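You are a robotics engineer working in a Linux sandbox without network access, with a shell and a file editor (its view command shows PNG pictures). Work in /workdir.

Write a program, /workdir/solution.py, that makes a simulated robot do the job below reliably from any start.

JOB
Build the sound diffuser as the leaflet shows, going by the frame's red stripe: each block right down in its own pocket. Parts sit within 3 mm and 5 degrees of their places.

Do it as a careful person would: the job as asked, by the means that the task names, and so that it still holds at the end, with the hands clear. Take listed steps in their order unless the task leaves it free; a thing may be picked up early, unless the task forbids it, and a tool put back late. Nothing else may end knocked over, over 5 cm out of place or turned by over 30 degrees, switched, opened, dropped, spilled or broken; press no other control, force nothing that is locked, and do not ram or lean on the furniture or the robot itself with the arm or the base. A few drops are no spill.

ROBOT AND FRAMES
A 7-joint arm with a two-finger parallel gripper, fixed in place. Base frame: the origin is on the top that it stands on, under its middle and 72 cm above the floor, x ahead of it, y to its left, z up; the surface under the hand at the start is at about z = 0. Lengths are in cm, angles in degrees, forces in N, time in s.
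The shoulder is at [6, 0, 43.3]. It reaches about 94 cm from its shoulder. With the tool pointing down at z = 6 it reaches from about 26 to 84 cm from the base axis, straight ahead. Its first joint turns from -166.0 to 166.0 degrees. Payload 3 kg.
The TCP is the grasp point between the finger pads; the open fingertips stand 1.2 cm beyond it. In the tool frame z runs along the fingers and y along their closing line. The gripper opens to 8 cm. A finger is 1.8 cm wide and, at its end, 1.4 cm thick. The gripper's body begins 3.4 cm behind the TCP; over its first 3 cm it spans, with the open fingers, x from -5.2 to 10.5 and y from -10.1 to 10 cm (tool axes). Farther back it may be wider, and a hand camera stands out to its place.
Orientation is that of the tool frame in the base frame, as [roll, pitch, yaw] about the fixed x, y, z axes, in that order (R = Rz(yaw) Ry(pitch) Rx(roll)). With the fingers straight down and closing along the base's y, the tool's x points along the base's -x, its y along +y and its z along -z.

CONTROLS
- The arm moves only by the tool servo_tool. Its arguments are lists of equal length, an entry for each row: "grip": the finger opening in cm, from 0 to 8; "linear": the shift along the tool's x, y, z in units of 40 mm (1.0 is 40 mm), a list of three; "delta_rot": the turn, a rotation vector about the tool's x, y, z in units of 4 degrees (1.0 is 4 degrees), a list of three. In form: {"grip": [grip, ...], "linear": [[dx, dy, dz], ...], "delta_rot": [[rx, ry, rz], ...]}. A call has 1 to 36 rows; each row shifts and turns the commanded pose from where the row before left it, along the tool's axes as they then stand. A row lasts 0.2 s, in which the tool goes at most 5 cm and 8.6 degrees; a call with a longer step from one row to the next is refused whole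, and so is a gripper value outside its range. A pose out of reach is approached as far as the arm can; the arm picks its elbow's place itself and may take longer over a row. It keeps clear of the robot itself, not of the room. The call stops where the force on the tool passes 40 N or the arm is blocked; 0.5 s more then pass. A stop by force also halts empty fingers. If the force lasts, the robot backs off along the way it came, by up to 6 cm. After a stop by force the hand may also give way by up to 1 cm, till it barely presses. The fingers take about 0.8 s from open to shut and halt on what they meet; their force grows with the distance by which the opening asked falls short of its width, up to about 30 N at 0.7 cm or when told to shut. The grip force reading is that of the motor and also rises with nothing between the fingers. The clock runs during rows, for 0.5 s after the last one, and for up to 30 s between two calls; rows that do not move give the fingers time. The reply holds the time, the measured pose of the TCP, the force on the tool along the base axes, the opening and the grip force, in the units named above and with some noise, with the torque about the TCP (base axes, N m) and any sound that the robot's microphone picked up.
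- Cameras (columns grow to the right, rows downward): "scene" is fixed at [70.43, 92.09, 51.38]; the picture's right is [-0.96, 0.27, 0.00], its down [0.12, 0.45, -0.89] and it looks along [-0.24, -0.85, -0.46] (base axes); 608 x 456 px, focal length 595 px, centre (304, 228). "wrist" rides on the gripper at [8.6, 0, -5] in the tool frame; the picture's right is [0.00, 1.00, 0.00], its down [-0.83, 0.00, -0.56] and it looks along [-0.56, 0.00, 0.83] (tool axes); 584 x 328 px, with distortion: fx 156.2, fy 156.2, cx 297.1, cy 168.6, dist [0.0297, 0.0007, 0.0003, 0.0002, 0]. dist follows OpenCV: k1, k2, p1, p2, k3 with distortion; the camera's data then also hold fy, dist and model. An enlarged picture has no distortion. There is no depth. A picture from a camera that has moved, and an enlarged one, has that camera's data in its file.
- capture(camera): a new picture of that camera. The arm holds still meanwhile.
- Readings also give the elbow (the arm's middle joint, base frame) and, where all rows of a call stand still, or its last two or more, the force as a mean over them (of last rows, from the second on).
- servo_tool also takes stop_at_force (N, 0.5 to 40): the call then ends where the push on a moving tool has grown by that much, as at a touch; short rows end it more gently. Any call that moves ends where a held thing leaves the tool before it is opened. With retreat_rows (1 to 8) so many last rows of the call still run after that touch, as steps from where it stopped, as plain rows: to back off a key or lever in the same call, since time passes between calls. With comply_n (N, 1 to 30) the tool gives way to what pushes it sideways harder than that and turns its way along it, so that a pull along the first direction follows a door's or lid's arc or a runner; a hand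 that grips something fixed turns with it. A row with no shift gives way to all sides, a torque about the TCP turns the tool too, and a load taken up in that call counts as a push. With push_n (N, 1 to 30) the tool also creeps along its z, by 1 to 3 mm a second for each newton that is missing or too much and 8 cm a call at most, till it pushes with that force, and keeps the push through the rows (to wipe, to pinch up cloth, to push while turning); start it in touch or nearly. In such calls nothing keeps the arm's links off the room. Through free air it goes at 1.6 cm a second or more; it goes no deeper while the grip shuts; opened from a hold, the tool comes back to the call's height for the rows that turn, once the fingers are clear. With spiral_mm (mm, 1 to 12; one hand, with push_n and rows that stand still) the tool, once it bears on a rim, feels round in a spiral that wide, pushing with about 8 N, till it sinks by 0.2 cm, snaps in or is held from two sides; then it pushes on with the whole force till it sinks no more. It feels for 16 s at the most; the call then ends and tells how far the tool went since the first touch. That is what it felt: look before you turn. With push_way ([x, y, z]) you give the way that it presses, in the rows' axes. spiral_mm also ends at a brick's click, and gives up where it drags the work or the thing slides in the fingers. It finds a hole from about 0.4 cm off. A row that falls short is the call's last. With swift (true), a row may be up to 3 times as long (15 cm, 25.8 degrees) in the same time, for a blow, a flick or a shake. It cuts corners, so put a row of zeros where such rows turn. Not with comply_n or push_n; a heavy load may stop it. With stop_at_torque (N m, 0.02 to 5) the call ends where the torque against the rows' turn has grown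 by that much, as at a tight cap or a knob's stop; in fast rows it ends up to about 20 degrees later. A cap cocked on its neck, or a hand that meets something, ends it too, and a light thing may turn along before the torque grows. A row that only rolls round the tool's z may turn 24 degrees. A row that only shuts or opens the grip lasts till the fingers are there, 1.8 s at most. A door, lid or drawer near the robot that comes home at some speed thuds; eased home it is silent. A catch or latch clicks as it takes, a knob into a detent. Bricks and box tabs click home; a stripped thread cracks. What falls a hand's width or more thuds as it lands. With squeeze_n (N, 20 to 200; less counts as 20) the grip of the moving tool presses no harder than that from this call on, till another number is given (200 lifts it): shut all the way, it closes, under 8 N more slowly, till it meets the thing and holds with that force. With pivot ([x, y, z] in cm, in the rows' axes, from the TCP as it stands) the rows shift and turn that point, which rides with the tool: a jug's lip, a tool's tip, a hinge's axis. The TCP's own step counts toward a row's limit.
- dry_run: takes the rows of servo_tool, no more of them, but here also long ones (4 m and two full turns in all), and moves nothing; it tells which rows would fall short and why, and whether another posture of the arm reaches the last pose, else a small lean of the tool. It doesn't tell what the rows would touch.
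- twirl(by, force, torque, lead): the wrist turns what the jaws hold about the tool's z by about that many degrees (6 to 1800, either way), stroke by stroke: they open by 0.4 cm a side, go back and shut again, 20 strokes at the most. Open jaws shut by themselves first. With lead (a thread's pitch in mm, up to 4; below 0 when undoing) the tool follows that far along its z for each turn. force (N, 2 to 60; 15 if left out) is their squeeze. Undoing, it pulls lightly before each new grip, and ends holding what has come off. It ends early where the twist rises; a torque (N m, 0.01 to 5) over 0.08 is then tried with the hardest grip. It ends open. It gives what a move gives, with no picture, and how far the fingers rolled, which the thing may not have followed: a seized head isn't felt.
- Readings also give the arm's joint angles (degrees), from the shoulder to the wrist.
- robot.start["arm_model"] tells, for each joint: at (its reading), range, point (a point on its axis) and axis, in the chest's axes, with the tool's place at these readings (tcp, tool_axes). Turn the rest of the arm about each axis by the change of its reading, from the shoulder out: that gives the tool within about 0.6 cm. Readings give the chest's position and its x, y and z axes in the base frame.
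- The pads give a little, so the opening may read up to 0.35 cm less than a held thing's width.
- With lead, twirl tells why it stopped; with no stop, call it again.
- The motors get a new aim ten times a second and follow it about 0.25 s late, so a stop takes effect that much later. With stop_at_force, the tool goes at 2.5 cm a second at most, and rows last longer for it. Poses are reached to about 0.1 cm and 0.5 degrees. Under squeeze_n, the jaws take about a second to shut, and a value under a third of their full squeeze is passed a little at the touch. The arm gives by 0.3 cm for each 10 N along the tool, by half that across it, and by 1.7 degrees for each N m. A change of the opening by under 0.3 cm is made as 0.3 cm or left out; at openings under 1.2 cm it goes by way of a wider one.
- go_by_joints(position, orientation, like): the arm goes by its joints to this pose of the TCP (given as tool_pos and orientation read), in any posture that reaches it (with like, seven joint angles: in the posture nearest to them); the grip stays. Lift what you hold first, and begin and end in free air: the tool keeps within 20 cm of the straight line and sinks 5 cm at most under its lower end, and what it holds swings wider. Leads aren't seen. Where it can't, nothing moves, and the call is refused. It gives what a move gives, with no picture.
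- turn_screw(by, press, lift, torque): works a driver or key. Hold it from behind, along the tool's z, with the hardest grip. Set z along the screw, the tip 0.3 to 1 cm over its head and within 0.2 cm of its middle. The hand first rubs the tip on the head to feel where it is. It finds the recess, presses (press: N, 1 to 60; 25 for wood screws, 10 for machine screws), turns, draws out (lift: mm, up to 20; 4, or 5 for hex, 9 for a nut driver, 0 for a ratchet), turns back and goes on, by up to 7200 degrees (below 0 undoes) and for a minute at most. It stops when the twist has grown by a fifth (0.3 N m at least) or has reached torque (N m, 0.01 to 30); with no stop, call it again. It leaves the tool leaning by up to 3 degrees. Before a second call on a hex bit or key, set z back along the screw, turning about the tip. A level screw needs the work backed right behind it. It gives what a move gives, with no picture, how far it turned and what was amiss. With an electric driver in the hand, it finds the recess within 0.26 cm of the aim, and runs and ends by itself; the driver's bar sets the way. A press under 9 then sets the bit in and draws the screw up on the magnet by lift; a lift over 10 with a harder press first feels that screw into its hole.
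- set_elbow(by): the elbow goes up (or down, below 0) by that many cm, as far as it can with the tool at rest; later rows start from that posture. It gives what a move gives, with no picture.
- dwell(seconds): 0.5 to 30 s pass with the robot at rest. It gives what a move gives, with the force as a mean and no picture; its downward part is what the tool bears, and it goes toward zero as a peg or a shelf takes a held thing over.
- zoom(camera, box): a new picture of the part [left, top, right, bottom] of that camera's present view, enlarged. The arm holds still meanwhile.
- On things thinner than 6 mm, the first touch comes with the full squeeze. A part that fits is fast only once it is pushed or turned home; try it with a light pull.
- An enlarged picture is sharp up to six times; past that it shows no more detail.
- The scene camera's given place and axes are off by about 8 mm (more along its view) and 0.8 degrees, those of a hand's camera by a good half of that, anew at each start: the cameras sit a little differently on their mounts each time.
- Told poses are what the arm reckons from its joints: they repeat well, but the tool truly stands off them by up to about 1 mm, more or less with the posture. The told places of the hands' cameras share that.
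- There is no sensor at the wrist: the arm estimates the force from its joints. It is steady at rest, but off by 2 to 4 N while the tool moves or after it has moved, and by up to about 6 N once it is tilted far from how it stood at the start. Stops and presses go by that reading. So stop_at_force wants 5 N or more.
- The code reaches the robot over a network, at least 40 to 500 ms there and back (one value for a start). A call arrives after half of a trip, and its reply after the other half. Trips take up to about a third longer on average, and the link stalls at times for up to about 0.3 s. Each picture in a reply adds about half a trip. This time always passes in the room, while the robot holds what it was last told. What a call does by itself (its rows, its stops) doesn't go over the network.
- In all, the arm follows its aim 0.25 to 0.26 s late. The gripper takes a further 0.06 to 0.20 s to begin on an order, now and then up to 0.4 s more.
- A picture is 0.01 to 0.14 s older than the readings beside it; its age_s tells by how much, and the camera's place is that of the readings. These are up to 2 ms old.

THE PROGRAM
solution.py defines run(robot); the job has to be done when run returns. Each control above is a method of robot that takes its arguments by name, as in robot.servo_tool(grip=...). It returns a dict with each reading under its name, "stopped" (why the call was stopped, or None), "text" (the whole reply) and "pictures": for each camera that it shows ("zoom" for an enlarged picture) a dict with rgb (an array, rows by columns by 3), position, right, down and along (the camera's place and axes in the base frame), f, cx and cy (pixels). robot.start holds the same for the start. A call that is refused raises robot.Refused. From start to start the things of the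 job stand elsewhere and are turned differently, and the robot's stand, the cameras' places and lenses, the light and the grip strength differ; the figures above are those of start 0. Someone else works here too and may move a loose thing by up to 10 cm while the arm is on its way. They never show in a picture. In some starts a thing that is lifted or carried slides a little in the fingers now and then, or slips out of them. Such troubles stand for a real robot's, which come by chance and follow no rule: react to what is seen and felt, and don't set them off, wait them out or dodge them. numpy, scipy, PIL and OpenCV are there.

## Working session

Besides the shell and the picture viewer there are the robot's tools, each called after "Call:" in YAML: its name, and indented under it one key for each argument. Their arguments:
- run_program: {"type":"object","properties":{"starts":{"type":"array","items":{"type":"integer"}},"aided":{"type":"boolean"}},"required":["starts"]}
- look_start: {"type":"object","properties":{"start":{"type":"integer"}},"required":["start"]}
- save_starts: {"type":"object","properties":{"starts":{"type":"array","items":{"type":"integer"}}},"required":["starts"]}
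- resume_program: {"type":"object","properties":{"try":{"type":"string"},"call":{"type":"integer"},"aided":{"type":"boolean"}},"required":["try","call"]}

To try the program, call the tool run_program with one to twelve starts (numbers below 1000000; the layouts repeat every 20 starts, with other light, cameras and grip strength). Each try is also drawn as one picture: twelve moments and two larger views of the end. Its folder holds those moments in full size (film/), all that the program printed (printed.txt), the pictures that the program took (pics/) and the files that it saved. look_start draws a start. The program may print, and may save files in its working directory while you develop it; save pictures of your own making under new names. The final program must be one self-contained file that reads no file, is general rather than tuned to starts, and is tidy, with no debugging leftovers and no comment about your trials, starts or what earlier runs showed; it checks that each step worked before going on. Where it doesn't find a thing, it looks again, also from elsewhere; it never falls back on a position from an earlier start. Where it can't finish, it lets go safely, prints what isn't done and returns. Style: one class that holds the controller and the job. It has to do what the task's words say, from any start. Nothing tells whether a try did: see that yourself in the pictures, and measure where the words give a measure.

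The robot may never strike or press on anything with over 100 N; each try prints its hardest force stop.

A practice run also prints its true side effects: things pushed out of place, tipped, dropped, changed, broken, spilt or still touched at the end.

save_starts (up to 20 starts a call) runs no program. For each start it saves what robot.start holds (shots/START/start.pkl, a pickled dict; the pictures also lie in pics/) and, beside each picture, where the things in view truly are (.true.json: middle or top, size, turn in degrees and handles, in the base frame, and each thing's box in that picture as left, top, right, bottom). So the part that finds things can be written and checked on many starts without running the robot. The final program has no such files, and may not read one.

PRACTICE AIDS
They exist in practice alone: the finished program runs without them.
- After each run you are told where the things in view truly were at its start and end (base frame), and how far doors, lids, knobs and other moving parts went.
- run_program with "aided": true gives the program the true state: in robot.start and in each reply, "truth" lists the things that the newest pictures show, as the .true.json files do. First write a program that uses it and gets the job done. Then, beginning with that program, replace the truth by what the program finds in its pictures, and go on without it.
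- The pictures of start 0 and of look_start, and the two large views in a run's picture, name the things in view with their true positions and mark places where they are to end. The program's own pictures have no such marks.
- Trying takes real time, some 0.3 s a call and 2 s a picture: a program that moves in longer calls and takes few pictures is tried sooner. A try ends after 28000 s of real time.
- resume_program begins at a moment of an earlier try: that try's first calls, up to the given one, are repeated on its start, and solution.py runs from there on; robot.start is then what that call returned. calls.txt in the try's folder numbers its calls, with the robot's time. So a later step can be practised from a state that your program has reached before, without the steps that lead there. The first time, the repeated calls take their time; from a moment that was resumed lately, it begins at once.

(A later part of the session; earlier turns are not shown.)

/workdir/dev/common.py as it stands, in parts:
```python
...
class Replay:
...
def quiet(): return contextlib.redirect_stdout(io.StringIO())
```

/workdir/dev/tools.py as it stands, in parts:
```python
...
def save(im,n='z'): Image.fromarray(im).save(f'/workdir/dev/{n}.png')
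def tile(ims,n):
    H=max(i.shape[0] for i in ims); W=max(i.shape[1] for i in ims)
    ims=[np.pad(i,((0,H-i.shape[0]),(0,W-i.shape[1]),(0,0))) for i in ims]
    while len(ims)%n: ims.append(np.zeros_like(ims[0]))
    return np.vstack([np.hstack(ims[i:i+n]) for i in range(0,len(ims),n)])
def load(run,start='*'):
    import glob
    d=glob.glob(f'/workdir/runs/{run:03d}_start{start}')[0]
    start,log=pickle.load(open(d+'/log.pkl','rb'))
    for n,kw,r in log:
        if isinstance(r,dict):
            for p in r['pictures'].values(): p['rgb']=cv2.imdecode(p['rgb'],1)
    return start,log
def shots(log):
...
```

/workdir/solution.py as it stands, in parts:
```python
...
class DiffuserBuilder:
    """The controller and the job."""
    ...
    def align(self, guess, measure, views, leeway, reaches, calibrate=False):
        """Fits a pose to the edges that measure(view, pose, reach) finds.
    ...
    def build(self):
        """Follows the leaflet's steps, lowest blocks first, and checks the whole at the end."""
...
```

Call:
run_program:
  starts: [40,41,49,55]

```text
start 40: the program ran to its end; ended at 874 s after 416 calls; force stops 0; side effects: none; picture: runs/016_start40/film.png
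truly, at the start (base frame, cm): teal diffuser block middle [75.8, 18.9, 4.5], turned -140.0 degrees; cream diffuser block middle [40.7, -6.5, 2.5], turned -133.0 degrees; brown diffuser block middle [66.2, 28.6, 5.5], turned -137.0 degrees; orange diffuser block middle [76.7, 28.0, 3.5], turned -94.0 degrees; teal diffuser block middle [66.2, 38.2, 4.5], turned -134.0 degrees; orange diffuser block middle [31.1, -6.5, 3.5], turned -138.0 degrees; brown diffuser block middle [34.3, -13.5, 5.5], turned 108.0 degrees; teal diffuser block middle [40.7, 3.1, 4.5], turned -135.0 degrees; cream diffuser block middle [31.1, 3.1, 2.5], turned -139.0 degrees; brown diffuser block middle [71.0, 43.0, 5.5], turned -132.0 degrees; cream diffuser block middle [71.0, 33.4, 2.5], turned -136.0 degrees; teal diffuser block middle [45.5, -1.7, 4.5], turned -140.0 degrees; cream diffuser block middle [35.9, 7.9, 2.5], turned -133.0 degrees; orange diffuser block middle [26.3, -1.7, 3.5], turned -137.0 degrees; cream diffuser block middle [71.0, 23.8, 2.5], turned -130.0 degrees; orange diffuser block middle [61.4, 33.4, 3.5], turned -134.0 degrees
truly, at the end (base frame, cm): teal diffuser block middle [51.9, 17.4, 5.4], turned -135.0 degrees; cream diffuser block middle [49.1, 8.9, 3.4], turned -136.0 degrees; brown diffuser block middle [57.5, 17.3, 6.4], turned -135.0 degrees; orange diffuser block middle [60.4, 20.1, 4.4], turned -135.0 degrees; teal diffuser block middle [51.8, 6.0, 5.4], turned -135.0 degrees; orange diffuser block middle [51.9, 23.0, 4.4], turned -46.0 degrees; brown diffuser block middle [57.6, 11.7, 6.4], turned 134.0 degrees; teal diffuser block middle [63.1, 17.3, 5.4], turned -135.0 degrees; cream diffuser block middle [49.0, 14.6, 3.4], turned -135.0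 degrees; brown diffuser block middle [57.6, 23.0, 6.4], turned -136.0 degrees; cream diffuser block middle [54.7, 20.2, 3.4], turned -135.0 degrees; teal diffuser block middle [51.9, 11.7, 5.4], turned -135.0 degrees; cream diffuser block middle [60.3, 14.5, 3.4], turned -135.0 degrees; orange diffuser block middle [46.2, 17.4, 4.4], turned -135.0 degrees; cream diffuser block middle [54.8, 25.8, 3.4], turned -135.0 degrees; orange diffuser block middle [46.2, 11.7, 4.4], turned 45.0 degrees
29 moves, 2 slips, 19 inserts; The diffuser is built.

start 41: the program ran to its end; ended at 903 s after 393 calls; force stops 0; side effects: none; picture: runs/016_start41/film.png
truly, at the start (base frame, cm): teal diffuser block middle [75.8, 18.9, 4.5], turned -140.0 degrees; cream diffuser block middle [40.7, -6.5, 2.5], turned -133.0 degrees; brown diffuser block middle [66.2, 28.6, 5.5], turned -137.0 degrees; orange diffuser block middle [75.8, 28.6, 3.5], turned -130.0 degrees; teal diffuser block middle [66.2, 38.2, 4.5], turned -134.0 degrees; orange diffuser block middle [31.1, -6.5, 3.5], turned -138.0 degrees; brown diffuser block middle [35.9, -11.3, 5.5], turned -131.0 degrees; teal diffuser block middle [40.7, 3.1, 4.5], turned -135.0 degrees; cream diffuser block middle [31.1, 3.1, 2.5], turned -139.0 degrees; brown diffuser block middle [71.0, 43.0, 5.5], turned -132.0 degrees; cream diffuser block middle [71.0, 33.4, 2.5], turned -136.0 degrees; teal diffuser block middle [45.5, -1.7, 4.5], turned -140.0 degrees; cream diffuser block middle [35.9, 7.9, 2.5], turned -133.0 degrees; orange diffuser block middle [26.3, -1.7, 3.5], turned -137.0 degrees; cream diffuser block middle [71.0, 23.8, 2.5], turned -130.0 degrees; orange diffuser block middle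 [61.4, 33.4, 3.5], turned -134.0 degrees
truly, at the end (base frame, cm): teal diffuser block middle [51.9, 6.0, 5.4], turned -135.0 degrees; cream diffuser block middle [54.7, 20.1, 3.4], turned -44.0 degrees; brown diffuser block middle [49.0, 20.1, 6.4], turned -135.0 degrees; orange diffuser block middle [54.7, 8.8, 4.4], turned -135.0 degrees; teal diffuser block middle [51.9, 17.2, 5.4], turned -135.0 degrees; orange diffuser block middle [46.3, 11.6, 4.4], turned -135.0 degrees; brown diffuser block middle [57.6, 11.6, 6.4], turned -135.0 degrees; teal diffuser block middle [51.9, 11.6, 5.4], turned -135.0 degrees; cream diffuser block middle [49.1, 14.4, 3.4], turned -135.0 degrees; brown diffuser block middle [57.5, 22.9, 6.4], turned -135.0 degrees; cream diffuser block middle [49.1, 8.8, 3.4], turned -45.0 degrees; teal diffuser block middle [63.2, 17.2, 5.4], turned -135.0 degrees; cream diffuser block middle [60.4, 14.4, 3.4], turned -135.0 degrees; orange diffuser block middle [51.8, 22.9, 4.4], turned -135.0 degrees; cream diffuser block middle [54.7, 25.8, 3.4], turned -135.0 degrees; orange diffuser block middle [60.3, 20.1, 4.4], turned -135.0 degrees
27 moves, 0 slips, 19 inserts; The diffuser is built.

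start 49: the program ran to its end; ended at 1010 s after 470 calls; force stops 0; side effects: none; picture: runs/016_start49/film.png
truly, at the start (base frame, cm): teal diffuser block middle [75.8, 18.9, 4.5], turned -140.0 degrees; cream diffuser block middle [40.7, -6.5, 2.5], turned -133.0 degrees; brown diffuser block middle [66.2, 28.6, 5.5], turned -137.0 degrees; orange diffuser block middle [75.8, 28.6, 3.5], turned -130.0 degrees; teal diffuser block middle [66.2, 38.2, 4.5], turned -134.0 degrees; orange diffuser block middle [31.1, -6.5, 3.5], turned -138.0 degrees; brown diffuser block middle [34.9, -13.6, 5.5], turned 112.0 degrees; teal diffuser block middle [40.7, 3.1, 4.5], turned -135.0 degrees; cream diffuser block middle [31.1, 3.1, 2.5], turned -139.0 degrees; brown diffuser block middle [71.0, 43.0, 5.5], turned -132.0 degrees; cream diffuser block middle [71.0, 33.4, 2.5], turned -136.0 degrees; teal diffuser block middle [45.5, -1.7, 4.5], turned -140.0 degrees; cream diffuser block middle [35.9, 7.9, 2.5], turned -133.0 degrees; orange diffuser block middle [26.3, -1.7, 3.5], turned -137.0 degrees; cream diffuser block middle [71.0, 23.8, 2.5], turned -130.0 degrees; orange diffuser block middle [61.4, 33.4, 3.5], turned -134.0 degrees
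truly, at the end (base frame, cm): teal diffuser block middle [51.9, 5.8, 5.4], turned -136.0 degrees; cream diffuser block middle [49.2, 8.7, 3.4], turned -135.0 degrees; brown diffuser block middle [49.1, 20.0, 6.4], turned -135.0 degrees; orange diffuser block middle [60.4, 20.0, 4.4], turned -135.0 degrees; teal diffuser block middle [52.0, 11.6, 5.4], turned 135.0 degrees; orange diffuser block middle [52.0, 22.9, 4.4], turned -45.0 degrees; brown diffuser block middle [57.7, 17.2, 6.4], turned 135.0 degrees; teal diffuser block middle [43.5, 14.3, 5.4], turned -45.0 degrees; cream diffuser block middle [49.2, 14.3, 3.4], turned -136.0 degrees; brown diffuser block middle [57.7, 22.9, 6.4], turned -135.0 degrees; cream diffuser block middle [54.8, 25.7, 3.4], turned -135.0 degrees; teal diffuser block middle [52.0, 17.2, 5.4], turned -45.0 degrees; cream diffuser block middle [60.5, 14.4, 3.4], turned -135.0 degrees; orange diffuser block middle [46.3, 11.5, 4.4], turned -135.0 degrees; cream diffuser block middle [54.8, 20.0, 3.4], turned -135.0 degrees; orange diffuser block middle [54.8, 8.6, 4.4], turned -135.0 degrees
32 moves, 3 slips, 19 inserts; The diffuser is built.

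start 55: the program ran to its end; ended at 915 s after 392 calls; force stops 0; side effects: none; picture: runs/016_start55/film.png
truly, at the start (base frame, cm): teal diffuser block middle [75.8, 19.0, 4.5], turned -140.0 degrees; cream diffuser block middle [40.7, -6.5, 2.5], turned -133.0 degrees; brown diffuser block middle [66.2, 27.4, 5.5], turned 81.0 degrees; orange diffuser block middle [75.8, 28.6, 3.5], turned -130.0 degrees; teal diffuser block middle [66.2, 38.2, 4.5], turned -134.0 degrees; orange diffuser block middle [31.1, -6.5, 3.5], turned -138.0 degrees; brown diffuser block middle [36.1, -16.3, 5.5], turned -135.0 degrees; teal diffuser block middle [40.7, 3.1, 4.5], turned -135.0 degrees; cream diffuser block middle [31.1, 3.1, 2.5], turned -139.0 degrees; brown diffuser block middle [71.0, 43.0, 5.5], turned -132.0 degrees; cream diffuser block middle [71.0, 33.4, 2.5], turned -136.0 degrees; teal diffuser block middle [45.5, -1.7, 4.5], turned -140.0 degrees; cream diffuser block middle [35.9, 7.9, 2.5], turned -133.0 degrees; orange diffuser block middle [26.3, -1.7, 3.5], turned -137.0 degrees; cream diffuser block middle [71.0, 23.8, 2.5], turned -130.0 degrees; orange diffuser block middle [61.4, 33.4, 3.5], turned -134.0 degrees
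truly, at the end (base frame, cm): teal diffuser block middle [43.4, 14.5, 5.4], turned 135.0 degrees; cream diffuser block middle [54.7, 25.8, 3.4], turned 45.0 degrees; brown diffuser block middle [57.6, 11.7, 6.4], turned 45.0 degrees; orange diffuser block middle [60.4, 20.2, 4.4], turned -135.0 degrees; teal diffuser block middle [51.9, 17.3, 5.4], turned -135.0 degrees; orange diffuser block middle [46.3, 11.7, 4.4], turned -135.0 degrees; brown diffuser block middle [57.5, 17.3, 6.4], turned -45.0 degrees; teal diffuser block middle [52.0, 6.0, 5.4], turned -135.0 degrees; cream diffuser block middle [49.1, 14.5, 3.4], turned -135.0 degrees; brown diffuser block middle [57.6, 23.0, 6.4], turned -135.0 degrees; cream diffuser block middle [49.1, 8.8, 3.4], turned -45.0 degrees; teal diffuser block middle [52.0, 11.7, 5.4], turned -135.0 degrees; cream diffuser block middle [60.4, 14.5, 3.4], turned -135.0 degrees; orange diffuser block middle [51.9, 22.9, 4.4], turned -135.0 degrees; cream diffuser block middle [54.8, 20.1, 3.4], turned -135.0 degrees; orange diffuser block middle [54.8, 8.9, 4.4], turned -135.0 degrees
27 moves, 0 slips, 19 inserts; The diffuser is built.
```

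```bash
cd /workdir/dev; cat odd.py; python odd.py ../runs/016_start40 ../runs/016_start41 ../runs/016_start49 ../runs/016_start55 2>&1 | cut -c1-220 | head -150
```

```text
import sys,re
# prints only the unusual lines of a debug log, with the move they belong to
for d in sys.argv[1:]:
    print('==',d); last=None
    for l in open(f'/workdir/runs/{d}/debug.txt').read().splitlines():
        if ' move ' in l: last=l; 
        if ' move ' in l and 'drag' not in l: continue
        n=[float(x) for x in re.findall(r'-?\d+\.?\d*(?:e-?\d+)?',l)]
        k=l.split()[0] if l.split() else ''
        ok=False
        if k=='refined': ok=max(map(abs,n[:3]))<.35 and n[3]>.55 and l.endswith('[]')
        if k=='down': ok='False' in l
        if k=='in': ok=max(map(abs,n[:3]))<.4 and max(map(abs,n[3:6]))<4 and max(n[6:8])>.55
        if k=='frame': ok=n[-1]>.5 if len(n)==4 else n[3]>.5
        if k in('guess','calibrated','FORCED','there?') or 'sank and bears' in l and k=='!!' or 'left the tool' in l: ok=True
        if k=='found': ok=n[-1]<3
        if k=='insert': ok=True
        if k=='spiral': ok=n[2]<.2

        if k=='left': ok=max(map(abs,n[:3]))<.35 and n[3]>.5
        if k=='park': ok='True' in l and abs(n[2])<.3
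        if k in('elbow','white','parking'): ok=True
        if not ok:
            if last and last!=l: print(last)
            last=None; print(re.sub(r'; the commanded pose is now the measured one| servo_tool stopped in','',l)[:150])
== ../runs/016_start40
82.8 move teal [40.8  3.1  4.8] to [45.6 32.   3.6] lean [10. 10.] cost 5.6
  refined [-0.02  0.02 -0.  ] 0.0 [('teal', array([40.8,  3.2,  4.8]))]
291.9 move cream [70.9 23.7  2.7] to (3, 0) lean [30. 30.] cost 5.4
  left [-0.02 -0.01 -0.44] 1.0
402.7 move orange [61.3 33.2  3.7] to (1, 0) lean [-0.  0.] cost 0.1
  refit teal [66.3 38.5  4.6] [ 0.23  0.48 -0.12]
  found orange [62.16 36.92  3.06] 90.0
836.0 move brown [38.5 25.   4.5] to (1, 1) lean [-0. -0.] cost 0.6
The diffuser is built.
== ../runs/016_start41
240.6 move cream [40.8 -6.6  2.4] to (2, 1) lean [-10. -10.] cost 3.0
  refined [ 0.05  0.03 -0.01] 0.45 [('cream', array([40.8, -6.5,  2.4]))]
    reposture [18.6, -27.4, 0.8, 148.3, 0.2, 58.8, -1.1] 263.3
275.5 move cream [40.8 -6.6  2.5] to (2, 1) lean [-10. -10.] cost 3.0
  refined [ 0.08  0.01 -0.  ] 0.43 []
860.4 move brown [28.6 26.5  4.2] to (1, 1) lean [10. 10.] cost 0.5
The diffuser is built.
== ../runs/016_start49
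529.2 move orange [31.2 -6.5  3.5] to (3, 1) lean [-0. -0.] cost 2.8
  in hand [ 0.09 -0.03 -0.28] [ 0.2  1.4 -0.1] [0.55 0.55]
612.3 move teal [45.7 32.2  3.2] to (1, 3) lean [-0.  0.] cost 0.1
  gone teal [52.9 39.3  3.3]
  found teal [50.37 36.19  1.63] 90.0
854.7 move brown [71.1 42.9  5.5] to (2, 0) lean [-0. -0.] cost 0.3
  found brown [67.1  38.78  2.85] 90.0
973.0 move brown [45.7 32.3  4.3] to (2, 0) lean [-0. -0.] cost 0.2
The diffuser is built.
== ../runs/016_start55
    reposture [18.8, -27.2, 0.6, 148.1, 0.0, 59.0, -0.7] 62.9
277.5 move teal [75.8 19.1  4.4] to [42.9 40.8  3.3] lean [ 0. -0.] cost 5.1
  park True [ 0.   -0.08 -0.75] [1.0, 0.2, 0.5]
  left [ 0.02 -0.03  0.09] 0.5
441.5 move orange [52.7 39.5  2.2] to (3, 3) lean [-0. -0.] cost 1.1
  refined [-0.07  0.08 -0.01] 0.96 [('teal', array([45.7, 32.3,  3.3])), ('teal', array([42.9, 40.8,  3.4]))]
  found teal [42.91 42.24  1.63] 90.0
871.5 move brown [ 36.2 -16.2   5.5] to (1, 1) lean [10. 10.] cost 0.6
The diffuser is built.
```

View /workdir/runs/016_start49/film.png

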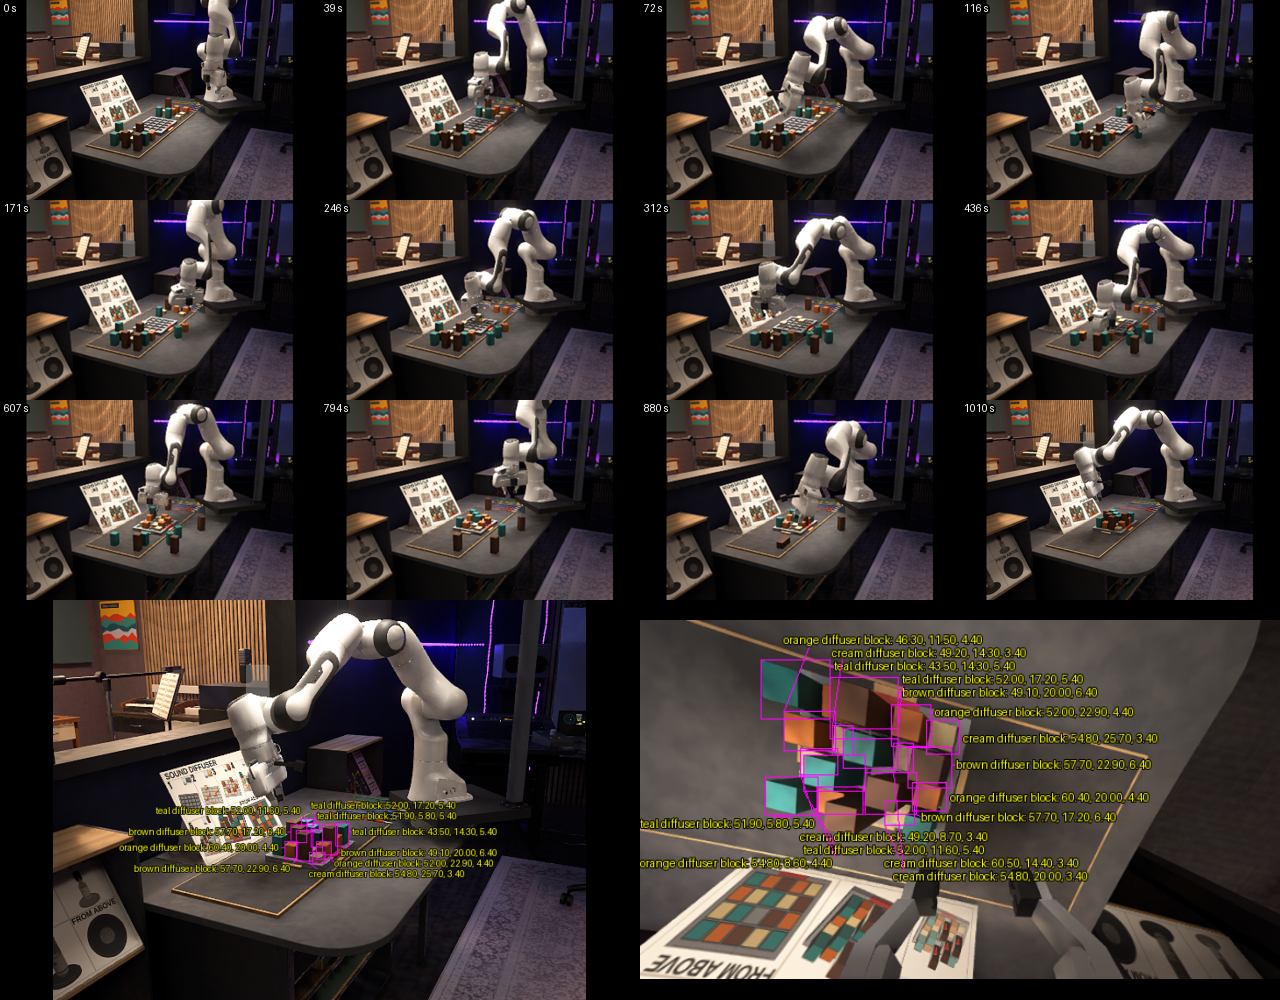

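```bash
cd /workdir/dev; grep -n -A14 "^277.5" ../runs/016_start55/debug.txt | cut -c1-200; echo ...; sed -n '/^277.5/,/^500/p' ../runs/016_start55/debug.txt | grep -E "move|!!|there|gone|found|guess" | cut -c1-200; cat common.py | head -70; cat show.py
```

```text
51:277.5 move teal [75.8 19.1  4.4] to [42.9 40.8  3.3] lean [ 0. -0.] cost 5.1
52-  refined [ 0.11  0.08 -0.  ] 0.93 []
53-  down False [-0.05  0.02 -0.02] [ 0.  -0.2  0.1]
54-  in hand [0.06 0.   0.08] [-0.1 -0.4  0.1] [0.98 0.98]
55-  park True [ 0.   -0.08 -0.75] [1.0, 0.2, 0.5]
56-  left [ 0.02 -0.03  0.09] 0.5
57-305.3 move cream [71.  24.   2.5] to (2, 1) lean [-0. -0.] cost 0.7
58-  refined [ 0.09  0.03 -0.  ] 0.88 []
59-  down False [-0.1  -0.02 -0.01] [-0.3  0.2 -0.2]
60-  in hand [0.   0.02 0.06] [ 0.2 -0.5  0.1] [0.96 0.96]
61-  frame [53.44 16.1 ] -135.12 0.92
62-  insert [ 0.07 -0.01  0.05] [0.3, 0.2, 1.7] [0.16, -0.07, 0.1] True
63-  left [ 0.03 -0.04 -0.12] 1.0
64-332.4 move brown [75.8 38.4  5.4] to [54.2 49.3  4.3] lean [-10. -10.] cost 6.7
65-  refined [ 0.05  0.02 -0.  ] 0.93 []
...
277.5 move teal [75.8 19.1  4.4] to [42.9 40.8  3.3] lean [ 0. -0.] cost 5.1
305.3 move cream [71.  24.   2.5] to (2, 1) lean [-0. -0.] cost 0.7
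332.4 move brown [75.8 38.4  5.4] to [54.2 49.3  4.3] lean [-10. -10.] cost 6.7
356.7 move cream [71.  33.6  2.5] to (1, 4) lean [10. 10.] cost 2.0
386.4 move orange [75.8 28.8  3.4] to (1, 0) lean [-0. -0.] cost 0.1
414.7 move orange [61.4 33.6  3.4] to (0, 3) lean [-0. -0.] cost 0.2
441.5 move orange [52.7 39.5  2.2] to (3, 3) lean [-0. -0.] cost 1.1
  there? teal [45.7 32.3  3.3] 0.05 1.12
  there? teal [42.9 40.8  3.4] 0.3 1.12
  guess teal 0.81 [42.91 42.24  1.63] 90.0 0.83 1.14
  found teal [42.91 42.24  1.63] 90.0
  guess teal 0.96 [44.25 35.05  3.24] 0.0 0.93 1.33
  found teal [44.25 35.05  3.24] 0.0
460.4 move orange [52.7 39.5  2.2] to (3, 3) lean [-0. -0.] cost 0.9
490.2 move orange [31.2 -6.4  3.4] to (2, 4) lean [10. 10.] cost 2.3
520.9 move orange [26.4 -1.6  3.4] to (3, 1) lean [30. 30.] cost 5.0
549.8 move teal [44.3 35.1  3.2] to (0, 4) lean [-0. -0.] cost 0.0
579.8 move teal [66.2 38.4  4.4] to (2, 2) lean [-0. -0.] cost 0.1
609.2 move teal [45.6 -1.6  4.5] to (1, 3) lean [ 0. -0.] cost 0.4
638.1 move teal [80.6 33.6  4.4] to [45.7 32.4  3.3] lean [-20. -20.] cost 6.4
670.0 move teal [45.7 32.4  3.3] to (0, 0) lean [-0.  0.] cost 0.1
719.7 move teal [42.9 42.2  1.6] to [45.7 32.4  3.3] lean [-30.  60.] cost 9.0
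753.5 move teal [45.7 32.4  3.3] to (3, 4) lean [-0. -0.] cost 1.2
782.3 move brown [54.2 49.3  4.3] to (3, 2) lean [-0. -0.] cost 0.1
810.7 move brown [38.6 25.3  4.2] to (0, 2) lean [-0.  0.] cost 0.2
  there? brown [57.7 11.8  6.4] 0.43 0.81
840.5 move brown [71.  43.2  5.4] to (2, 0) lean [-0. -0.] cost 0.4
  !! 370 servo_tool stopped in row 10: it sank and bears again, or is held from two sides; the commanded pose is now the measured one [] [57.48, 23.29, 9.37] [0.8, 41.7, 20.8, 118.4, -32.9, 26.0, -88.
871.5 move brown [ 36.2 -16.2   5.5] to (1, 1) lean [10. 10.] cost 0.6
import sys,json,glob,pickle; sys.path.insert(0,'/workdir')
from solution import *
import tools
def truth(s):
    out={}
    for f in glob.glob(f'/workdir/shots/{s%20}/pics/*.true.json'):
        d=json.load(open(f)); d=d if isinstance(d,list) else d['things']
        for t in d:
            if 'block' in t['name']: out[tuple(t['centre'])]=t
    res=[(t['name'].split()[0],np.array(t['centre']),t['yaw']) for t in out.values()]
    sh=-3.54 if s%20 in (0,1,9,15) else 0
    for k,p,a in (('brown',(79.3,41.7,5.5),-138),('orange',(39.5,1.8,3.5),-131),('teal',(84.1,36.9,4.5),-135)):
        p=np.array(p)+(sh,sh,0)
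        if all(norm(p[:2]-q[:2])>3 for _,q,_ in res): res.append((k,p,a))
    return res
def truth_pose(k,p,a):
    if abs(p[2]-1.2-HEIGHTS[k]/2)>.8: return pose(p,turn_about(2,a)@turn_about(1,90))
    return pose(p,turn_about(2,a))
def prepared(s,run=7):
    "a builder with the frame calibrated from the collected pictures, and all views"
    st,log=tools.load(run,s); S=tools.shots(log); j=DiffuserBuilder(SimpleNamespace(start=st)); V=[]
    for i,p,r in S: j.reading=r; V.append(j.make_view(p))
    c=(53.4,15.9,2.1) if s%20 in (0,1,9,15) else (56.9,19.5,2.1)
    j.frame=pose(c,turn_about(2,-135)); cal=[V[1]]+V[6:11]
    j.frame,ag,_=j.align(j.frame,j.measure_frame,cal,(1,1,2,1e-3,1e-3,3),(1.2,0.9,0.6,0.4,0.25,0.15,0.15),calibrate=True)
    rim = place(j.frame, flat_grid(np.linspace(-10, 10, 30), (8.4, 8.7), FRAME_TOP).reshape(-1, 3))
    j.white=np.median(np.vstack([sample(v.rgb, j.project(v, rim))[j.in_sight(v, rim)] for v in cal]),axis=0)
    a,b=j.find_plan(V[3]),j.find_plan(V[5]); j.plan=a.plan; j.leaflet=j.leaflet_box(a,b)
    return j,V
class Replay:
    "plays a logged run back to the program; raises Stop at the given call"
    class Refused(Exception): pass
    class Stop(Exception): pass
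    def __init__(s,run,start,stop=10**9): s.start,s.log=tools.load(run,start); s.i=0; s.stop=min(stop,len(s.log))
    def __getattr__(s,name):
        def call(**kw):
            if s.i>=s.stop: raise s.Stop
            n,k,r=s.log[s.i]; s.i+=1
            if n!=name: print('diverged at',s.i,n,name); raise s.Stop
            if isinstance(r,str): raise s.Refused(r)
            return r
        return call
def replay(run,start,stop=10**9,module=None):
    import solution
    m=module or solution; m.DEBUG=False
    r=Replay(run,start,stop); j=m.DiffuserBuilder(r)
    try: j.build()
    except (r.Stop,m.Unfinished) as e: print('ended',r.i,repr(e))
    m.DEBUG=True
    return j,r
def overlay(j,v,box,half,im=None,col=(0,255,0),scale=1):
    im=np.uint8(np.clip(255*(v.rgb/255)**.6,0,255)).copy() if im is None else im
    a,f,s=BLOCK_EDGES
    for t in np.linspace(-1,1,9):
        for p in j.project(v,place(box,(f+s+t*a)*half)):
            if (p>0).all() and (p<v.size-1).all(): im[int(round(p[1])),int(round(p[0]))]=col
    return im
import importlib.util, io, contextlib
def old(run,s):
    sp=importlib.util.spec_from_file_location(f'old{run}_{s}',f'/workdir/runs/{run:03d}_start{s}/solution.py'); m=importlib.util.module_from_spec(sp); sys.modules[sp.name]=m; sp.loader.exec_module(m); return m
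def quiet(): return contextlib.redirect_stdout(io.StringIO())
from test_drop import *
def draw(j,S=7):
    im=np.full((int(75*S),int(110*S),3),60,np.uint8)
    to=lambda P: np.int32((place(inv(j.frame),P)[:,:2]*(1,-1)+(55,38))*S)
    for p in to(j.parking): cv2.circle(im,tuple(map(int,p)),1,(120,120,120))
    for box,half in j.fixtures(): cv2.polylines(im,[cv2.convexHull(to(place(box,box_corners(half))))],True,(255,255,255))
    for b in j.blocks:
        h=cv2.convexHull(to(place(b.pose,box_corners(b.half))))
        cv2.fillConvexPoly(im,h,[255*c for c in INKS[b.kind]]); cv2.polylines(im,[h],True,(0,0,0) if lean_of(b.pose)<10 else (255,0,255))
    return im
if __name__=='__main__':
  ims=[]
  for seed in sys.argv[1:]:
    j=DiffuserBuilder(SimpleNamespace(start={})); j.__dict__.update(pickle.load(open(f'/tmp/stuck{seed}.pkl','rb')))
    kind=[k for k in KINDS if k in map(j.plan.get,j.empty_pockets())][0]
    nm=lambda b:f"{b.kind}{b.pose[:3,3].round(1)}{'L' if lean_of(b.pose)>10 else ''}"
    im=draw(j,5.5)
    for b in j.blocks:
        if b.kind==kind and not b.pocket:
            p=np.int32((place(inv(j.frame),b.pose[None,:3,3])[0,:2]*(1,-1)+(55,38))*5.5); cv2.circle(im,tuple(map(int,p)),30,(0,255,0))
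            for f in (j.move_to_parking,j.move_to_pocket):
                m=f(b,[]); print(seed,nm(b),m and (round(m.cost,1),[nm(o) for o in m.in_way]))
    cv2.putText(im,seed,(5,20),0,.7,(255,255,0)); ims.append(im)
  tools.save(tools.tile(ims,2))
```

```bash
cd /workdir/dev; cat tools.py; python - <<'E'
import tools,numpy as np
st,log=tools.load(16,55)
for i,(n,k,r) in enumerate(log):
    if isinstance(r,dict) and 275<r.get('time_s',0)<312 or (n=='zoom' and 105<i<135):
        print(i,n,r.get('time_s'),r.get('tool_pos'),r.get('width'),r.get('ft_force'),r.get('stopped'),len(k.get('grip',[])))
E
```

```text
import numpy as np, cv2, pickle, json
from PIL import Image
from scipy.spatial.transform import Rotation as Rot
def proj(p,P):
    d=np.asarray(P,float)-p['position']; z=d@p['along']; x=d@p['right']/z; y=d@p['down']/z
    if 'dist' in p:
        k1,k2,p1,p2,k3=p['dist']; r2=x*x+y*y; g=1+k1*r2+k2*r2*r2
        x,y=x*g+2*p1*x*y+p2*(r2+2*x*x), y*g+p1*(r2+2*y*y)+2*p2*x*y
    u=np.stack([p['cx']+p['f']*x-.5,p['cy']+p.get('fy',p['f'])*y-.5],-1); u[z<=0]=-1e4
    return u
def ortho(p,O,a,b,ra,rb,s):
    A,B=np.meshgrid(np.arange(*ra,1/s),np.arange(*rb,1/s))
    P=np.array(O)+A[...,None]*np.array(a)+B[...,None]*np.array(b)
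    u=proj(p,P).astype(np.float32)
    return cv2.remap(p['rgb'],u[...,0],u[...,1],cv2.INTER_LINEAR)
def grid(im,ra,rb,s,step):
    im=im.copy()
    for a in range(int(np.ceil(ra[0]/step))*step,int(ra[1]),step):
        x=int(round((a-ra[0])*s)); im[::4,x]=(0,255,0); cv2.putText(im,str(a),(x+2,10),0,.35,(255,255,0))
    for b in range(int(np.ceil(rb[0]/step))*step,int(rb[1]),step):
        y=int(round((b-rb[0])*s)); im[y,::4]=(0,255,0); cv2.putText(im,str(b),(2,y-2),0,.35,(255,255,0))
    return im
def pic(r): return list(r['pictures'].values())[0]
def save(im,n='z'): Image.fromarray(im).save(f'/workdir/dev/{n}.png')
def tile(ims,n):
    H=max(i.shape[0] for i in ims); W=max(i.shape[1] for i in ims)
    ims=[np.pad(i,((0,H-i.shape[0]),(0,W-i.shape[1]),(0,0))) for i in ims]
    while len(ims)%n: ims.append(np.zeros_like(ims[0]))
    return np.vstack([np.hstack(ims[i:i+n]) for i in range(0,len(ims),n)])
def load(run,start='*'):
    import glob
    d=glob.glob(f'/workdir/runs/{run:03d}_start{start}')[0]
    start,log=pickle.load(open(d+'/log.pkl','rb'))
    for n,kw,r in log:
        if isinstance(r,dict):
            for p in r['pictures'].values(): p['rgb']=cv2.imdecode(p['rgb'],1)
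    return start,log
def shots(log):
    "list of (index, picture, last reading)"
    out=[];last=None
    for i,(n,kw,r) in enumerate(log):
        if not isinstance(r,dict): continue
        if 'tool_pos' in r: last=r
        for p in r['pictures'].values(): out.append((i,p,last))
    return out
107 zoom None None None None None 0
112 zoom None None None None None 0
115 servo_tool 276.0 [38.6, 25.25, 7.3] 4.05 [-0.2, 0.7, 0.8] None 1
116 servo_tool 277.5 [38.53, 25.22, 13.71] 4.05 [1.1, 0.5, 0.4] None 4
117 zoom None None None None None 0
118 servo_tool 283.1 [75.85, 19.25, 13.01] 4.67 [-0.2, 1.1, 0.9] None 19
119 zoom None None None None None 0
120 servo_tool 284.6 [75.82, 19.16, 12.25] 4.67 [0.7, -0.2, 0.7] None 1
121 servo_tool 287.9 [75.83, 19.18, 6.47] 4.67 [2.8, 0.7, 2.2] None 13
122 servo_tool 289.7 [75.84, 19.17, 6.5] 3.35 [2.3, -0.2, 3.5] None 1
123 servo_tool 295.9 [42.89, 40.76, 14.02] 3.35 [0.5, -0.7, 0.6] None 27
124 zoom None None None None None 0
125 servo_tool 298.5 [42.84, 40.85, 7.26] 3.35 [0.4, -0.1, -0.1] None 7
126 servo_tool 302.5 [42.84, 40.77, 4.56] 3.35 [1.0, 0.2, 0.5] stopped in row 16: the force on the tool changed by as much as was asked; the commanded pose now lies on the row's line, as far along as the tool got 21
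127 servo_tool 303.6 [42.84, 40.77, 4.55] 4.05 [1.0, 0.1, -0.4] None 1
128 servo_tool 305.3 [42.88, 40.82, 13.71] 4.05 [0.3, 1.7, -1.8] None 5
129 zoom None None None None None 0
130 servo_tool 310.6 [71.04, 24.02, 13.05] 4.67 [0.2, 0.1, 1.7] None 17
131 zoom None None None None None 0
```

```bash
cd /workdir/dev; python - <<'E'
import tools,numpy as np,cv2
st,log=tools.load(16,55)
S=tools.shots(log)
ims=[]
for i,p,r in S:
    if i in (124,129) or 170<i<200 and r['time_s']>441 and r['time_s']<462:
        im=np.uint8(255*(p['rgb']/255)**.6).copy(); cv2.putText(im,str(i),(5,20),0,.7,(255,255,0)); ims.append(im); print(i,r['time_s'],im.shape)
tools.save(tools.tile(ims[:6],2))
E
```

```text
124 295.9 (327, 584, 3)
129 305.3 (327, 584, 3)
193 441.5 (327, 584, 3)
195 447.3 (327, 584, 3)
197 451.7 (327, 584, 3)
199 455.3 (327, 584, 3)
```

View /workdir/dev/z.png

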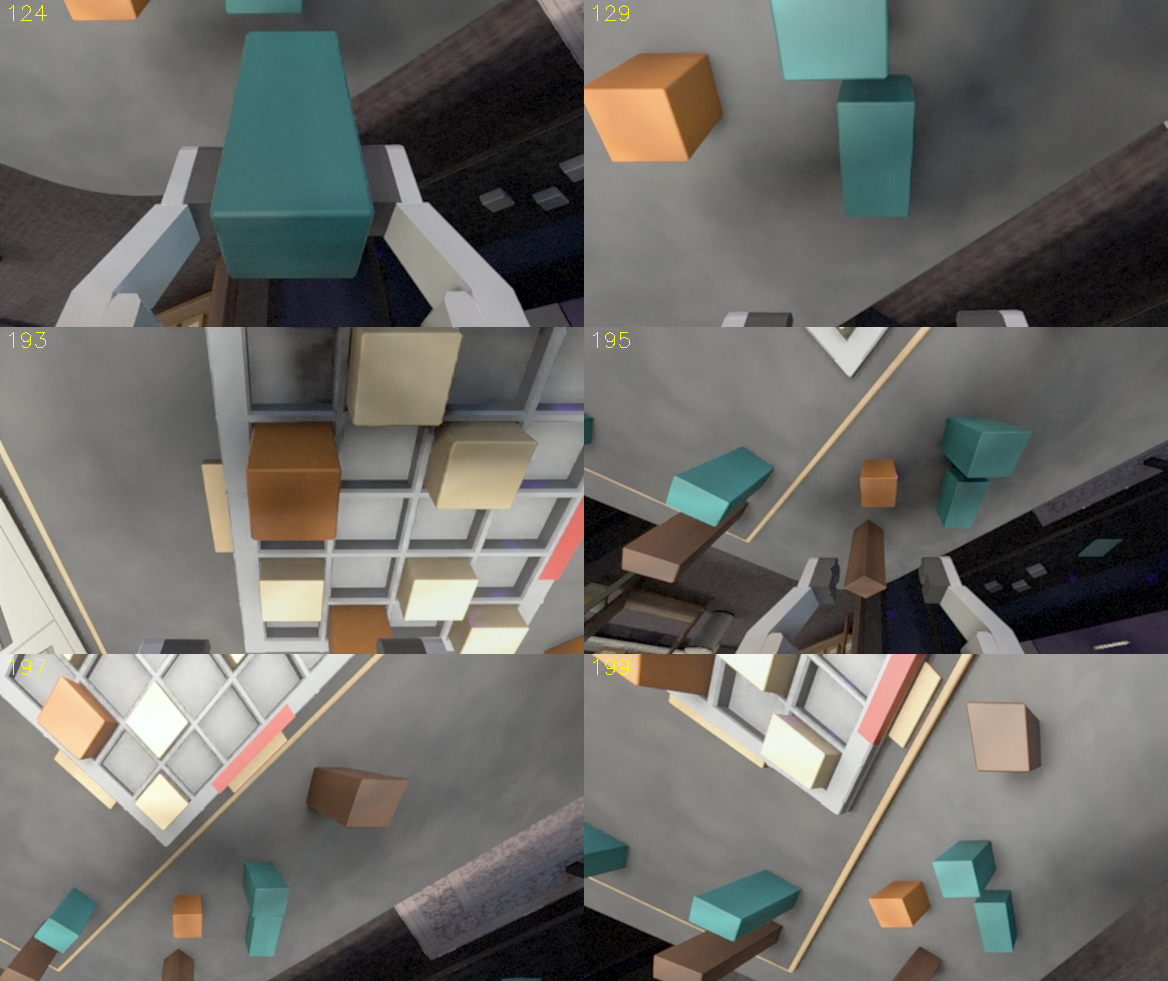

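```bash
cd /workdir/runs; grep -H calibrated 01[2-6]_start*/debug.txt | cut -c1-160; sed -n 1,30p 016_start40/debug.txt | cut -c1-160; grep -h "  insert" 016_start40/debug.txt | cut -c1-100
```

```text
012_start10/debug.txt:calibrated [56.858 19.441  2.138] -135.18 0.92 6 [ 0.13  0.14 -0.41] [0.8  0.1  0.01]
012_start11/debug.txt:calibrated [56.777 19.468  2.095] -134.85 0.92 6 [-0.43 -0.3   0.49] [-0.05  0.2   0.47]
012_start5/debug.txt:calibrated [56.95  19.524  2.094] -134.98 0.91 6 [-0.21  0.33  0.83] [-0.19 -0.28  0.08]
012_start6/debug.txt:calibrated [56.953 19.456  2.274] -134.9 0.89 6 [-0.05 -0.04  0.74] [0.51 0.24 0.27]
014_start12/debug.txt:calibrated [56.773 19.537  2.089] -134.86 0.92 6 [-0.02  0.13 -0.26] [0.15 0.4  0.02]
014_start13/debug.txt:calibrated [56.956 19.369  2.112] -134.99 0.92 6 [-0.37 -0.54  0.02] [-0.19 -0.22 -0.05]
014_start14/debug.txt:calibrated [57.05  19.457  2.152] -134.99 0.89 6 [ 0.06 -0.02  0.06] [0.09 0.55 0.72]
014_start16/debug.txt:calibrated [57.026 19.486  2.1  ] -134.95 0.93 6 [ 0.24 -0.25  0.06] [ 0.31 -0.27 -0.14]
014_start17/debug.txt:calibrated [56.82  19.268  2.136] -134.83 0.96 6 [ 0.13 -0.59  0.36] [-0.08 -0.36 -0.35]
014_start19/debug.txt:calibrated [56.859 19.395  2.169] -135.07 0.92 6 [ 0.15 -0.24  0.2 ] [ 0.07 -0.14 -0.15]
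015_start20/debug.txt:calibrated [53.383 15.688  2.119] -135.13 0.94 6 [-0.18 -0.29 -0.47] [ 0.34  0.35 -0.1 ]
015_start21/debug.txt:calibrated [53.403 15.864  2.114] -135.15 0.93 6 [-0.03 -0.03 -0.73] [ 0.15  0.52 -0.02]
015_start22/debug.txt:calibrated [56.811 19.531  2.132] -134.89 0.94 6 [0.59 0.24 0.03] [ 0.08 -0.25  0.22]
015_start29/debug.txt:calibrated [53.352 15.845  2.073] -135.11 0.87 6 [-0.06  0.04  0.27] [ 0.07 -0.77  0.16]
015_start35/debug.txt:calibrated [53.541 15.904  2.207] -134.81 0.93 6 [-0.22  0.3  -0.56] [ 0.02  0.12 -0.39]
016_start40/debug.txt:calibrated [53.375 15.766  2.37 ] -135.02 0.84 6 [ 0.2   0.2  -0.32] [-0.09 -0.3   0.11]
016_start41/debug.txt:calibrated [53.449 15.868  2.096] -135.09 0.87 6 [-0.31 -0.22 -0.12] [ 0.37 -0.39 -0.47]
016_start49/debug.txt:calibrated [53.477 15.899  2.075] -135.09 0.93 6 [-0.43 -0.39  0.17] [ 0.15 -0.4   0.1 ]
016_start55/debug.txt:calibrated [53.455 16.094  2.101] -135.04 0.93 6 [-0.02 -0.31  0.64] [0.3  0.29 0.2 ]
frame [53.31 15.84  1.89] 0.92
    elbow [8.2, 44.0, 12.4, 95.8, -18.3, 66.2, -8.2] [ 0.01 -0.02 -0.04] 29.8
calibrated [53.375 15.766  2.37 ] -135.02 0.84 6 [ 0.2   0.2  -0.32] [-0.09 -0.3   0.11]
white [228.88184 226.85645 234.79102]
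    elbow [-29.8, 0.5, 40.0, 157.1, -52.7, 24.4, -60.6] [0.   0.   0.01] 48.1
    elbow [15.4, 40.6, 16.2, 89.1, -13.1, 52.3, -23.8] [ 0.01 -0.01  0.01] 61.6
    elbow [28.5, 45.4, 22.1, 87.4, -19.9, 51.1, -122.9] [ 0.02 -0.02  0.04] 77.1
  parking 91 91 103
82.8 move teal [40.8  3.1  4.8] to [45.6 32.   3.6] lean [10. 10.] cost 5.6
  refined [-0.02  0.02 -0.  ] 0.0 [('teal', array([40.8,  3.2,  4.8]))]
  guess teal 0.94 [43.43  4.33  4.72] 0.0 0.98 1.33
  found teal [43.43  4.33  4.72] 0.0
105.8 move cream [35.9  7.8  2.8] to (0, 1) lean [0. 0.] cost 2.1
  refined [ 0.05 -0.04 -0.01] 1.0 []
  down False [ 0.08  0.03 -0.02] [-0.   0.   0.2]
  in hand [-0.1  -0.   -0.08] [ 0.  -0.6 -0. ] [0.98 0.98]
  frame [53.3  15.79] -134.89 0.85
  insert [ 0.06  0.01 -0.21] [1.7, 0.9, 1.2] [-0.17, 0.23, 0.14] True
  left [ 0.01  0.03 -0.08] 1.0
134.7 move orange [35.9 -1.8  3.8] to [45.6 32.   2.6] lean [10. 10.] cost 6.0
  refined [ 0.15 -0.06 -0.01] 0.96 []
  down False [0.1  0.1  0.08] [ 0.  -0.1 -0.2]
  in hand [-0.03  0.01 -0.1 ] [ 0.1 -0.9  0.1] [0.98 0.98]
  park True [ 0.03  0.01 -0.15] [0.5, 0.4, 0.3]
  left [ 0.04  0.   -0.1 ] 1.0
161.2 move cream [31.   3.   2.8] to (2, 3) lean [20. 20.] cost 2.3
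  refined [ 0.22 -0.   -0.01] 1.0 []
  down False [ 0.05  0.11 -0.04] [ 0.   0.  -0.1]
  !! 79 servo_tool stopped in row 6: the held thing left the tool; the commanded pose is now the measured one [] [31.28, 3.12, 14.93] [-6.8, 3.9, 14.2, 168.5, -
  guess cream 0.88 [31.1   3.13  2.79] 0.0 0.66 1.15
  insert [ 0.06  0.01 -0.21] [1.7, 0.9, 1.2] [-0.17, 0.23, 0.14] True
  insert [-0.01  0.06 -0.05] [-0.2, 0.7, 1.4] [-0.09, -0.14, 0.12] True
  insert [ 0.05  0.04 -0.03] [-0.6, 1.1, 1.5] [-0.06, -0.03, 0.17] True
  insert [ 0.05 -0.02 -0.17] [0.2, 1.8, 2.1] [-0.35, 0.13, -0.05] True
  insert [ 0.04  0.02 -0.05] [0.5, -0.5, 0.9] [-0.04, -0.09, 0.04] True
  insert [ 0.08  0.05 -0.09] [0.6, 0.4, 1.9] [-0.24, 0.11, -0.06] True
  insert [ 0.02  0.04 -0.08] [0.7, 0.2, 0.3] [-0.21, 0.08, 0.25] True
  insert [ 0.01 -0.05 -0.13] [0.9, -1.5, 1.8] [-0.01, 0.06, -0.06] True
  insert [ 0.08  0.02 -0.1 ] [1.2, -0.3, 0.2] [-0.15, 0.02, -0.02] True
  insert [ 0.08  0.   -0.1 ] [0.9, 0.0, 0.2] [-0.16, 0.12, 0.06] True
  insert [ 0.05  0.   -0.08] [0.7, -0.1, 2.1] [-0.29, -0.08, 0.13] True
  insert [ 0.02  0.02 -0.1 ] [0.0, -0.6, 1.4] [-0.07, -0.02, 0.17] True
  insert [ 0.03 -0.02 -0.06] [0.9, 0.3, 2.2] [-0.26, 0.0, 0.16] True
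  insert [ 0.06  0.05 -0.03] [0.5, -0.1, 1.0] [-0.19, -0.03, 0.05] True
  insert [ 0.06  0.02 -0.04] [0.1, -1.5, 1.0] [-0.18, -0.06, 0.0] True
  insert [-0.01 -0.01 -0.05] [-0.3, -0.1, 1.9] [-0.12, -0.11, 0.1] True
  insert [ 0.04 -0.01 -0.04] [0.5, -0.3, 1.0] [-0.12, 0.02, 0.08] True
  insert [ 0.05 -0.01 -0.04] [-0.6, 0.7, 1.1] [-0.27, -0.22, 0.13] True
  insert [-0.01 -0.04 -0.11] [0.2, -0.7, 1.0] [-0.02, -0.04, 0.21] True
```

```bash
cd /workdir/dev; cat > t20.py <<'E'
from common import *
import solution
def calib(run,s):
    m=solution
    r=Replay(run,s); j=m.DiffuserBuilder(r)
    got={}
    al=j.align
    def spy(guess,measure,views,leeway,reaches,calibrate=False):
        if calibrate: got.update(guess=guess.copy(),views=list(views)); raise r.Stop
        return al(guess,measure,views,leeway,reaches,calibrate)
    j.align=spy
    try:
        with quiet(): j.build()
    except r.Stop: pass
    j.align=al
    return j,got
if __name__=='__main__':
    out={}
    for run,s in [(16,40),(16,41),(16,49),(16,55),(12,5),(12,6),(12,10),(12,11),(14,12),(14,13),(14,14),(14,16),(14,17),(14,19),(15,20),(15,21),(15,22),(15,29),(15,35)]:
        j,got=calib(run,s)
        if not got: print(run,s,'no'); continue
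        out[s]=got
        f,ag,u=j.align(got['guess'],j.measure_frame,got['views'],(1,1,2,1e-3,1e-3,3),(1.2,0.9,0.6,0.4,0.25,0.15,0.15),calibrate=True)
        a=f[:3,3].round(2),round(ag,2),j.mount_error[:3,3].round(2)
        f,ag,u=j.align(f,j.measure_frame,got['views'],(1,1,2,1e-3,1e-3,3),(0.4,0.3,0.25,0.2,0.15,0.15,.12,.12),calibrate=True)
        print(s,*a,'|',f[:3,3].round(2),round(ag,2),j.mount_error[:3,3].round(2),u.round(3),flush=True)
    pickle.dump(out,open('/tmp/cal.pkl','wb'))
E
python t20.py
```

```text
40 [53.37 15.77  2.37] 0.84 [ 0.2   0.2  -0.32] | [53.38 15.76  2.39] 0.82 [ 0.22  0.25 -0.32] [0.007 0.006 0.016 0.001 0.001 0.088]
41 [53.45 15.87  2.1 ] 0.87 [-0.31 -0.22 -0.12] | [53.45 15.87  2.1 ] 0.87 [-0.31 -0.22 -0.12] [0.006 0.006 0.012 0.001 0.001 0.054]
49 [53.48 15.9   2.07] 0.93 [-0.43 -0.39  0.17] | [53.48 15.9   2.07] 0.93 [-0.43 -0.39  0.17] [0.006 0.006 0.013 0.001 0.001 0.059]
55 [53.46 16.09  2.1 ] 0.93 [-0.02 -0.31  0.64] | [53.46 16.09  2.1 ] 0.93 [-0.02 -0.31  0.65] [0.006 0.006 0.013 0.001 0.001 0.055]
5 [56.95 19.52  2.09] 0.91 [-0.21  0.33  0.83] | [56.95 19.52  2.09] 0.91 [-0.21  0.32  0.83] [0.005 0.006 0.013 0.001 0.001 0.053]
6 [56.95 19.46  2.27] 0.89 [-0.05 -0.04  0.74] | [56.96 19.45  2.27] 0.87 [-0.07 -0.03  0.74] [0.006 0.006 0.014 0.001 0.001 0.06 ]
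10 [56.86 19.44  2.14] 0.92 [ 0.13  0.14 -0.41] | [56.86 19.44  2.14] 0.92 [ 0.13  0.14 -0.41] [0.006 0.006 0.013 0.001 0.001 0.059]
11 [56.78 19.47  2.09] 0.92 [-0.43 -0.3   0.49] | [56.78 19.47  2.09] 0.92 [-0.44 -0.3   0.49] [0.006 0.005 0.013 0.001 0.001 0.062]
12 [56.77 19.54  2.09] 0.92 [-0.02  0.13 -0.26] | [56.77 19.54  2.09] 0.92 [-0.02  0.13 -0.26] [0.006 0.006 0.012 0.001 0.001 0.063]
13 [56.96 19.37  2.11] 0.92 [-0.37 -0.54  0.02] | [56.96 19.37  2.11] 0.92 [-0.37 -0.54  0.02] [0.006 0.005 0.012 0.001 0.001 0.057]
14 [57.05 19.46  2.15] 0.89 [ 0.06 -0.02  0.06] | [57.05 19.46  2.15] 0.89 [ 0.05 -0.02  0.06] [0.006 0.006 0.013 0.001 0.001 0.065]
16 [57.03 19.49  2.1 ] 0.93 [ 0.24 -0.25  0.06] | [57.03 19.48  2.1 ] 0.93 [ 0.24 -0.24  0.06] [0.006 0.006 0.013 0.001 0.001 0.064]
17 [56.82 19.27  2.14] 0.96 [ 0.13 -0.59  0.36] | [56.82 19.27  2.13] 0.96 [ 0.14 -0.6   0.37] [0.006 0.006 0.014 0.001 0.001 0.068]
19 [56.86 19.4   2.17] 0.92 [ 0.15 -0.24  0.2 ] | [56.86 19.39  2.17] 0.92 [ 0.15 -0.23  0.2 ] [0.006 0.006 0.013 0.001 0.001 0.061]
20 [53.38 15.69  2.12] 0.94 [-0.18 -0.29 -0.47] | [53.38 15.69  2.12] 0.94 [-0.18 -0.29 -0.47] [0.006 0.006 0.013 0.001 0.001 0.059]
21 [53.4  15.86  2.11] 0.93 [-0.03 -0.03 -0.73] | [53.4  15.86  2.11] 0.93 [-0.03 -0.02 -0.73] [0.006 0.006 0.013 0.001 0.001 0.068]
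22 [56.81 19.53  2.13] 0.94 [0.59 0.24 0.03] | [56.81 19.53  2.13] 0.94 [0.58 0.24 0.03] [0.006 0.005 0.013 0.001 0.001 0.061]
29 [53.35 15.84  2.07] 0.87 [-0.06  0.04  0.27] | [53.35 15.85  2.07] 0.86 [-0.05  0.03  0.27] [0.006 0.006 0.013 0.001 0.001 0.064]
35 [53.54 15.9   2.21] 0.93 [-0.22  0.3  -0.56] | [53.54 15.9   2.21] 0.93 [-0.22  0.3  -0.56] [0.006 0.006 0.013 0.001 0.001 0.067]
```

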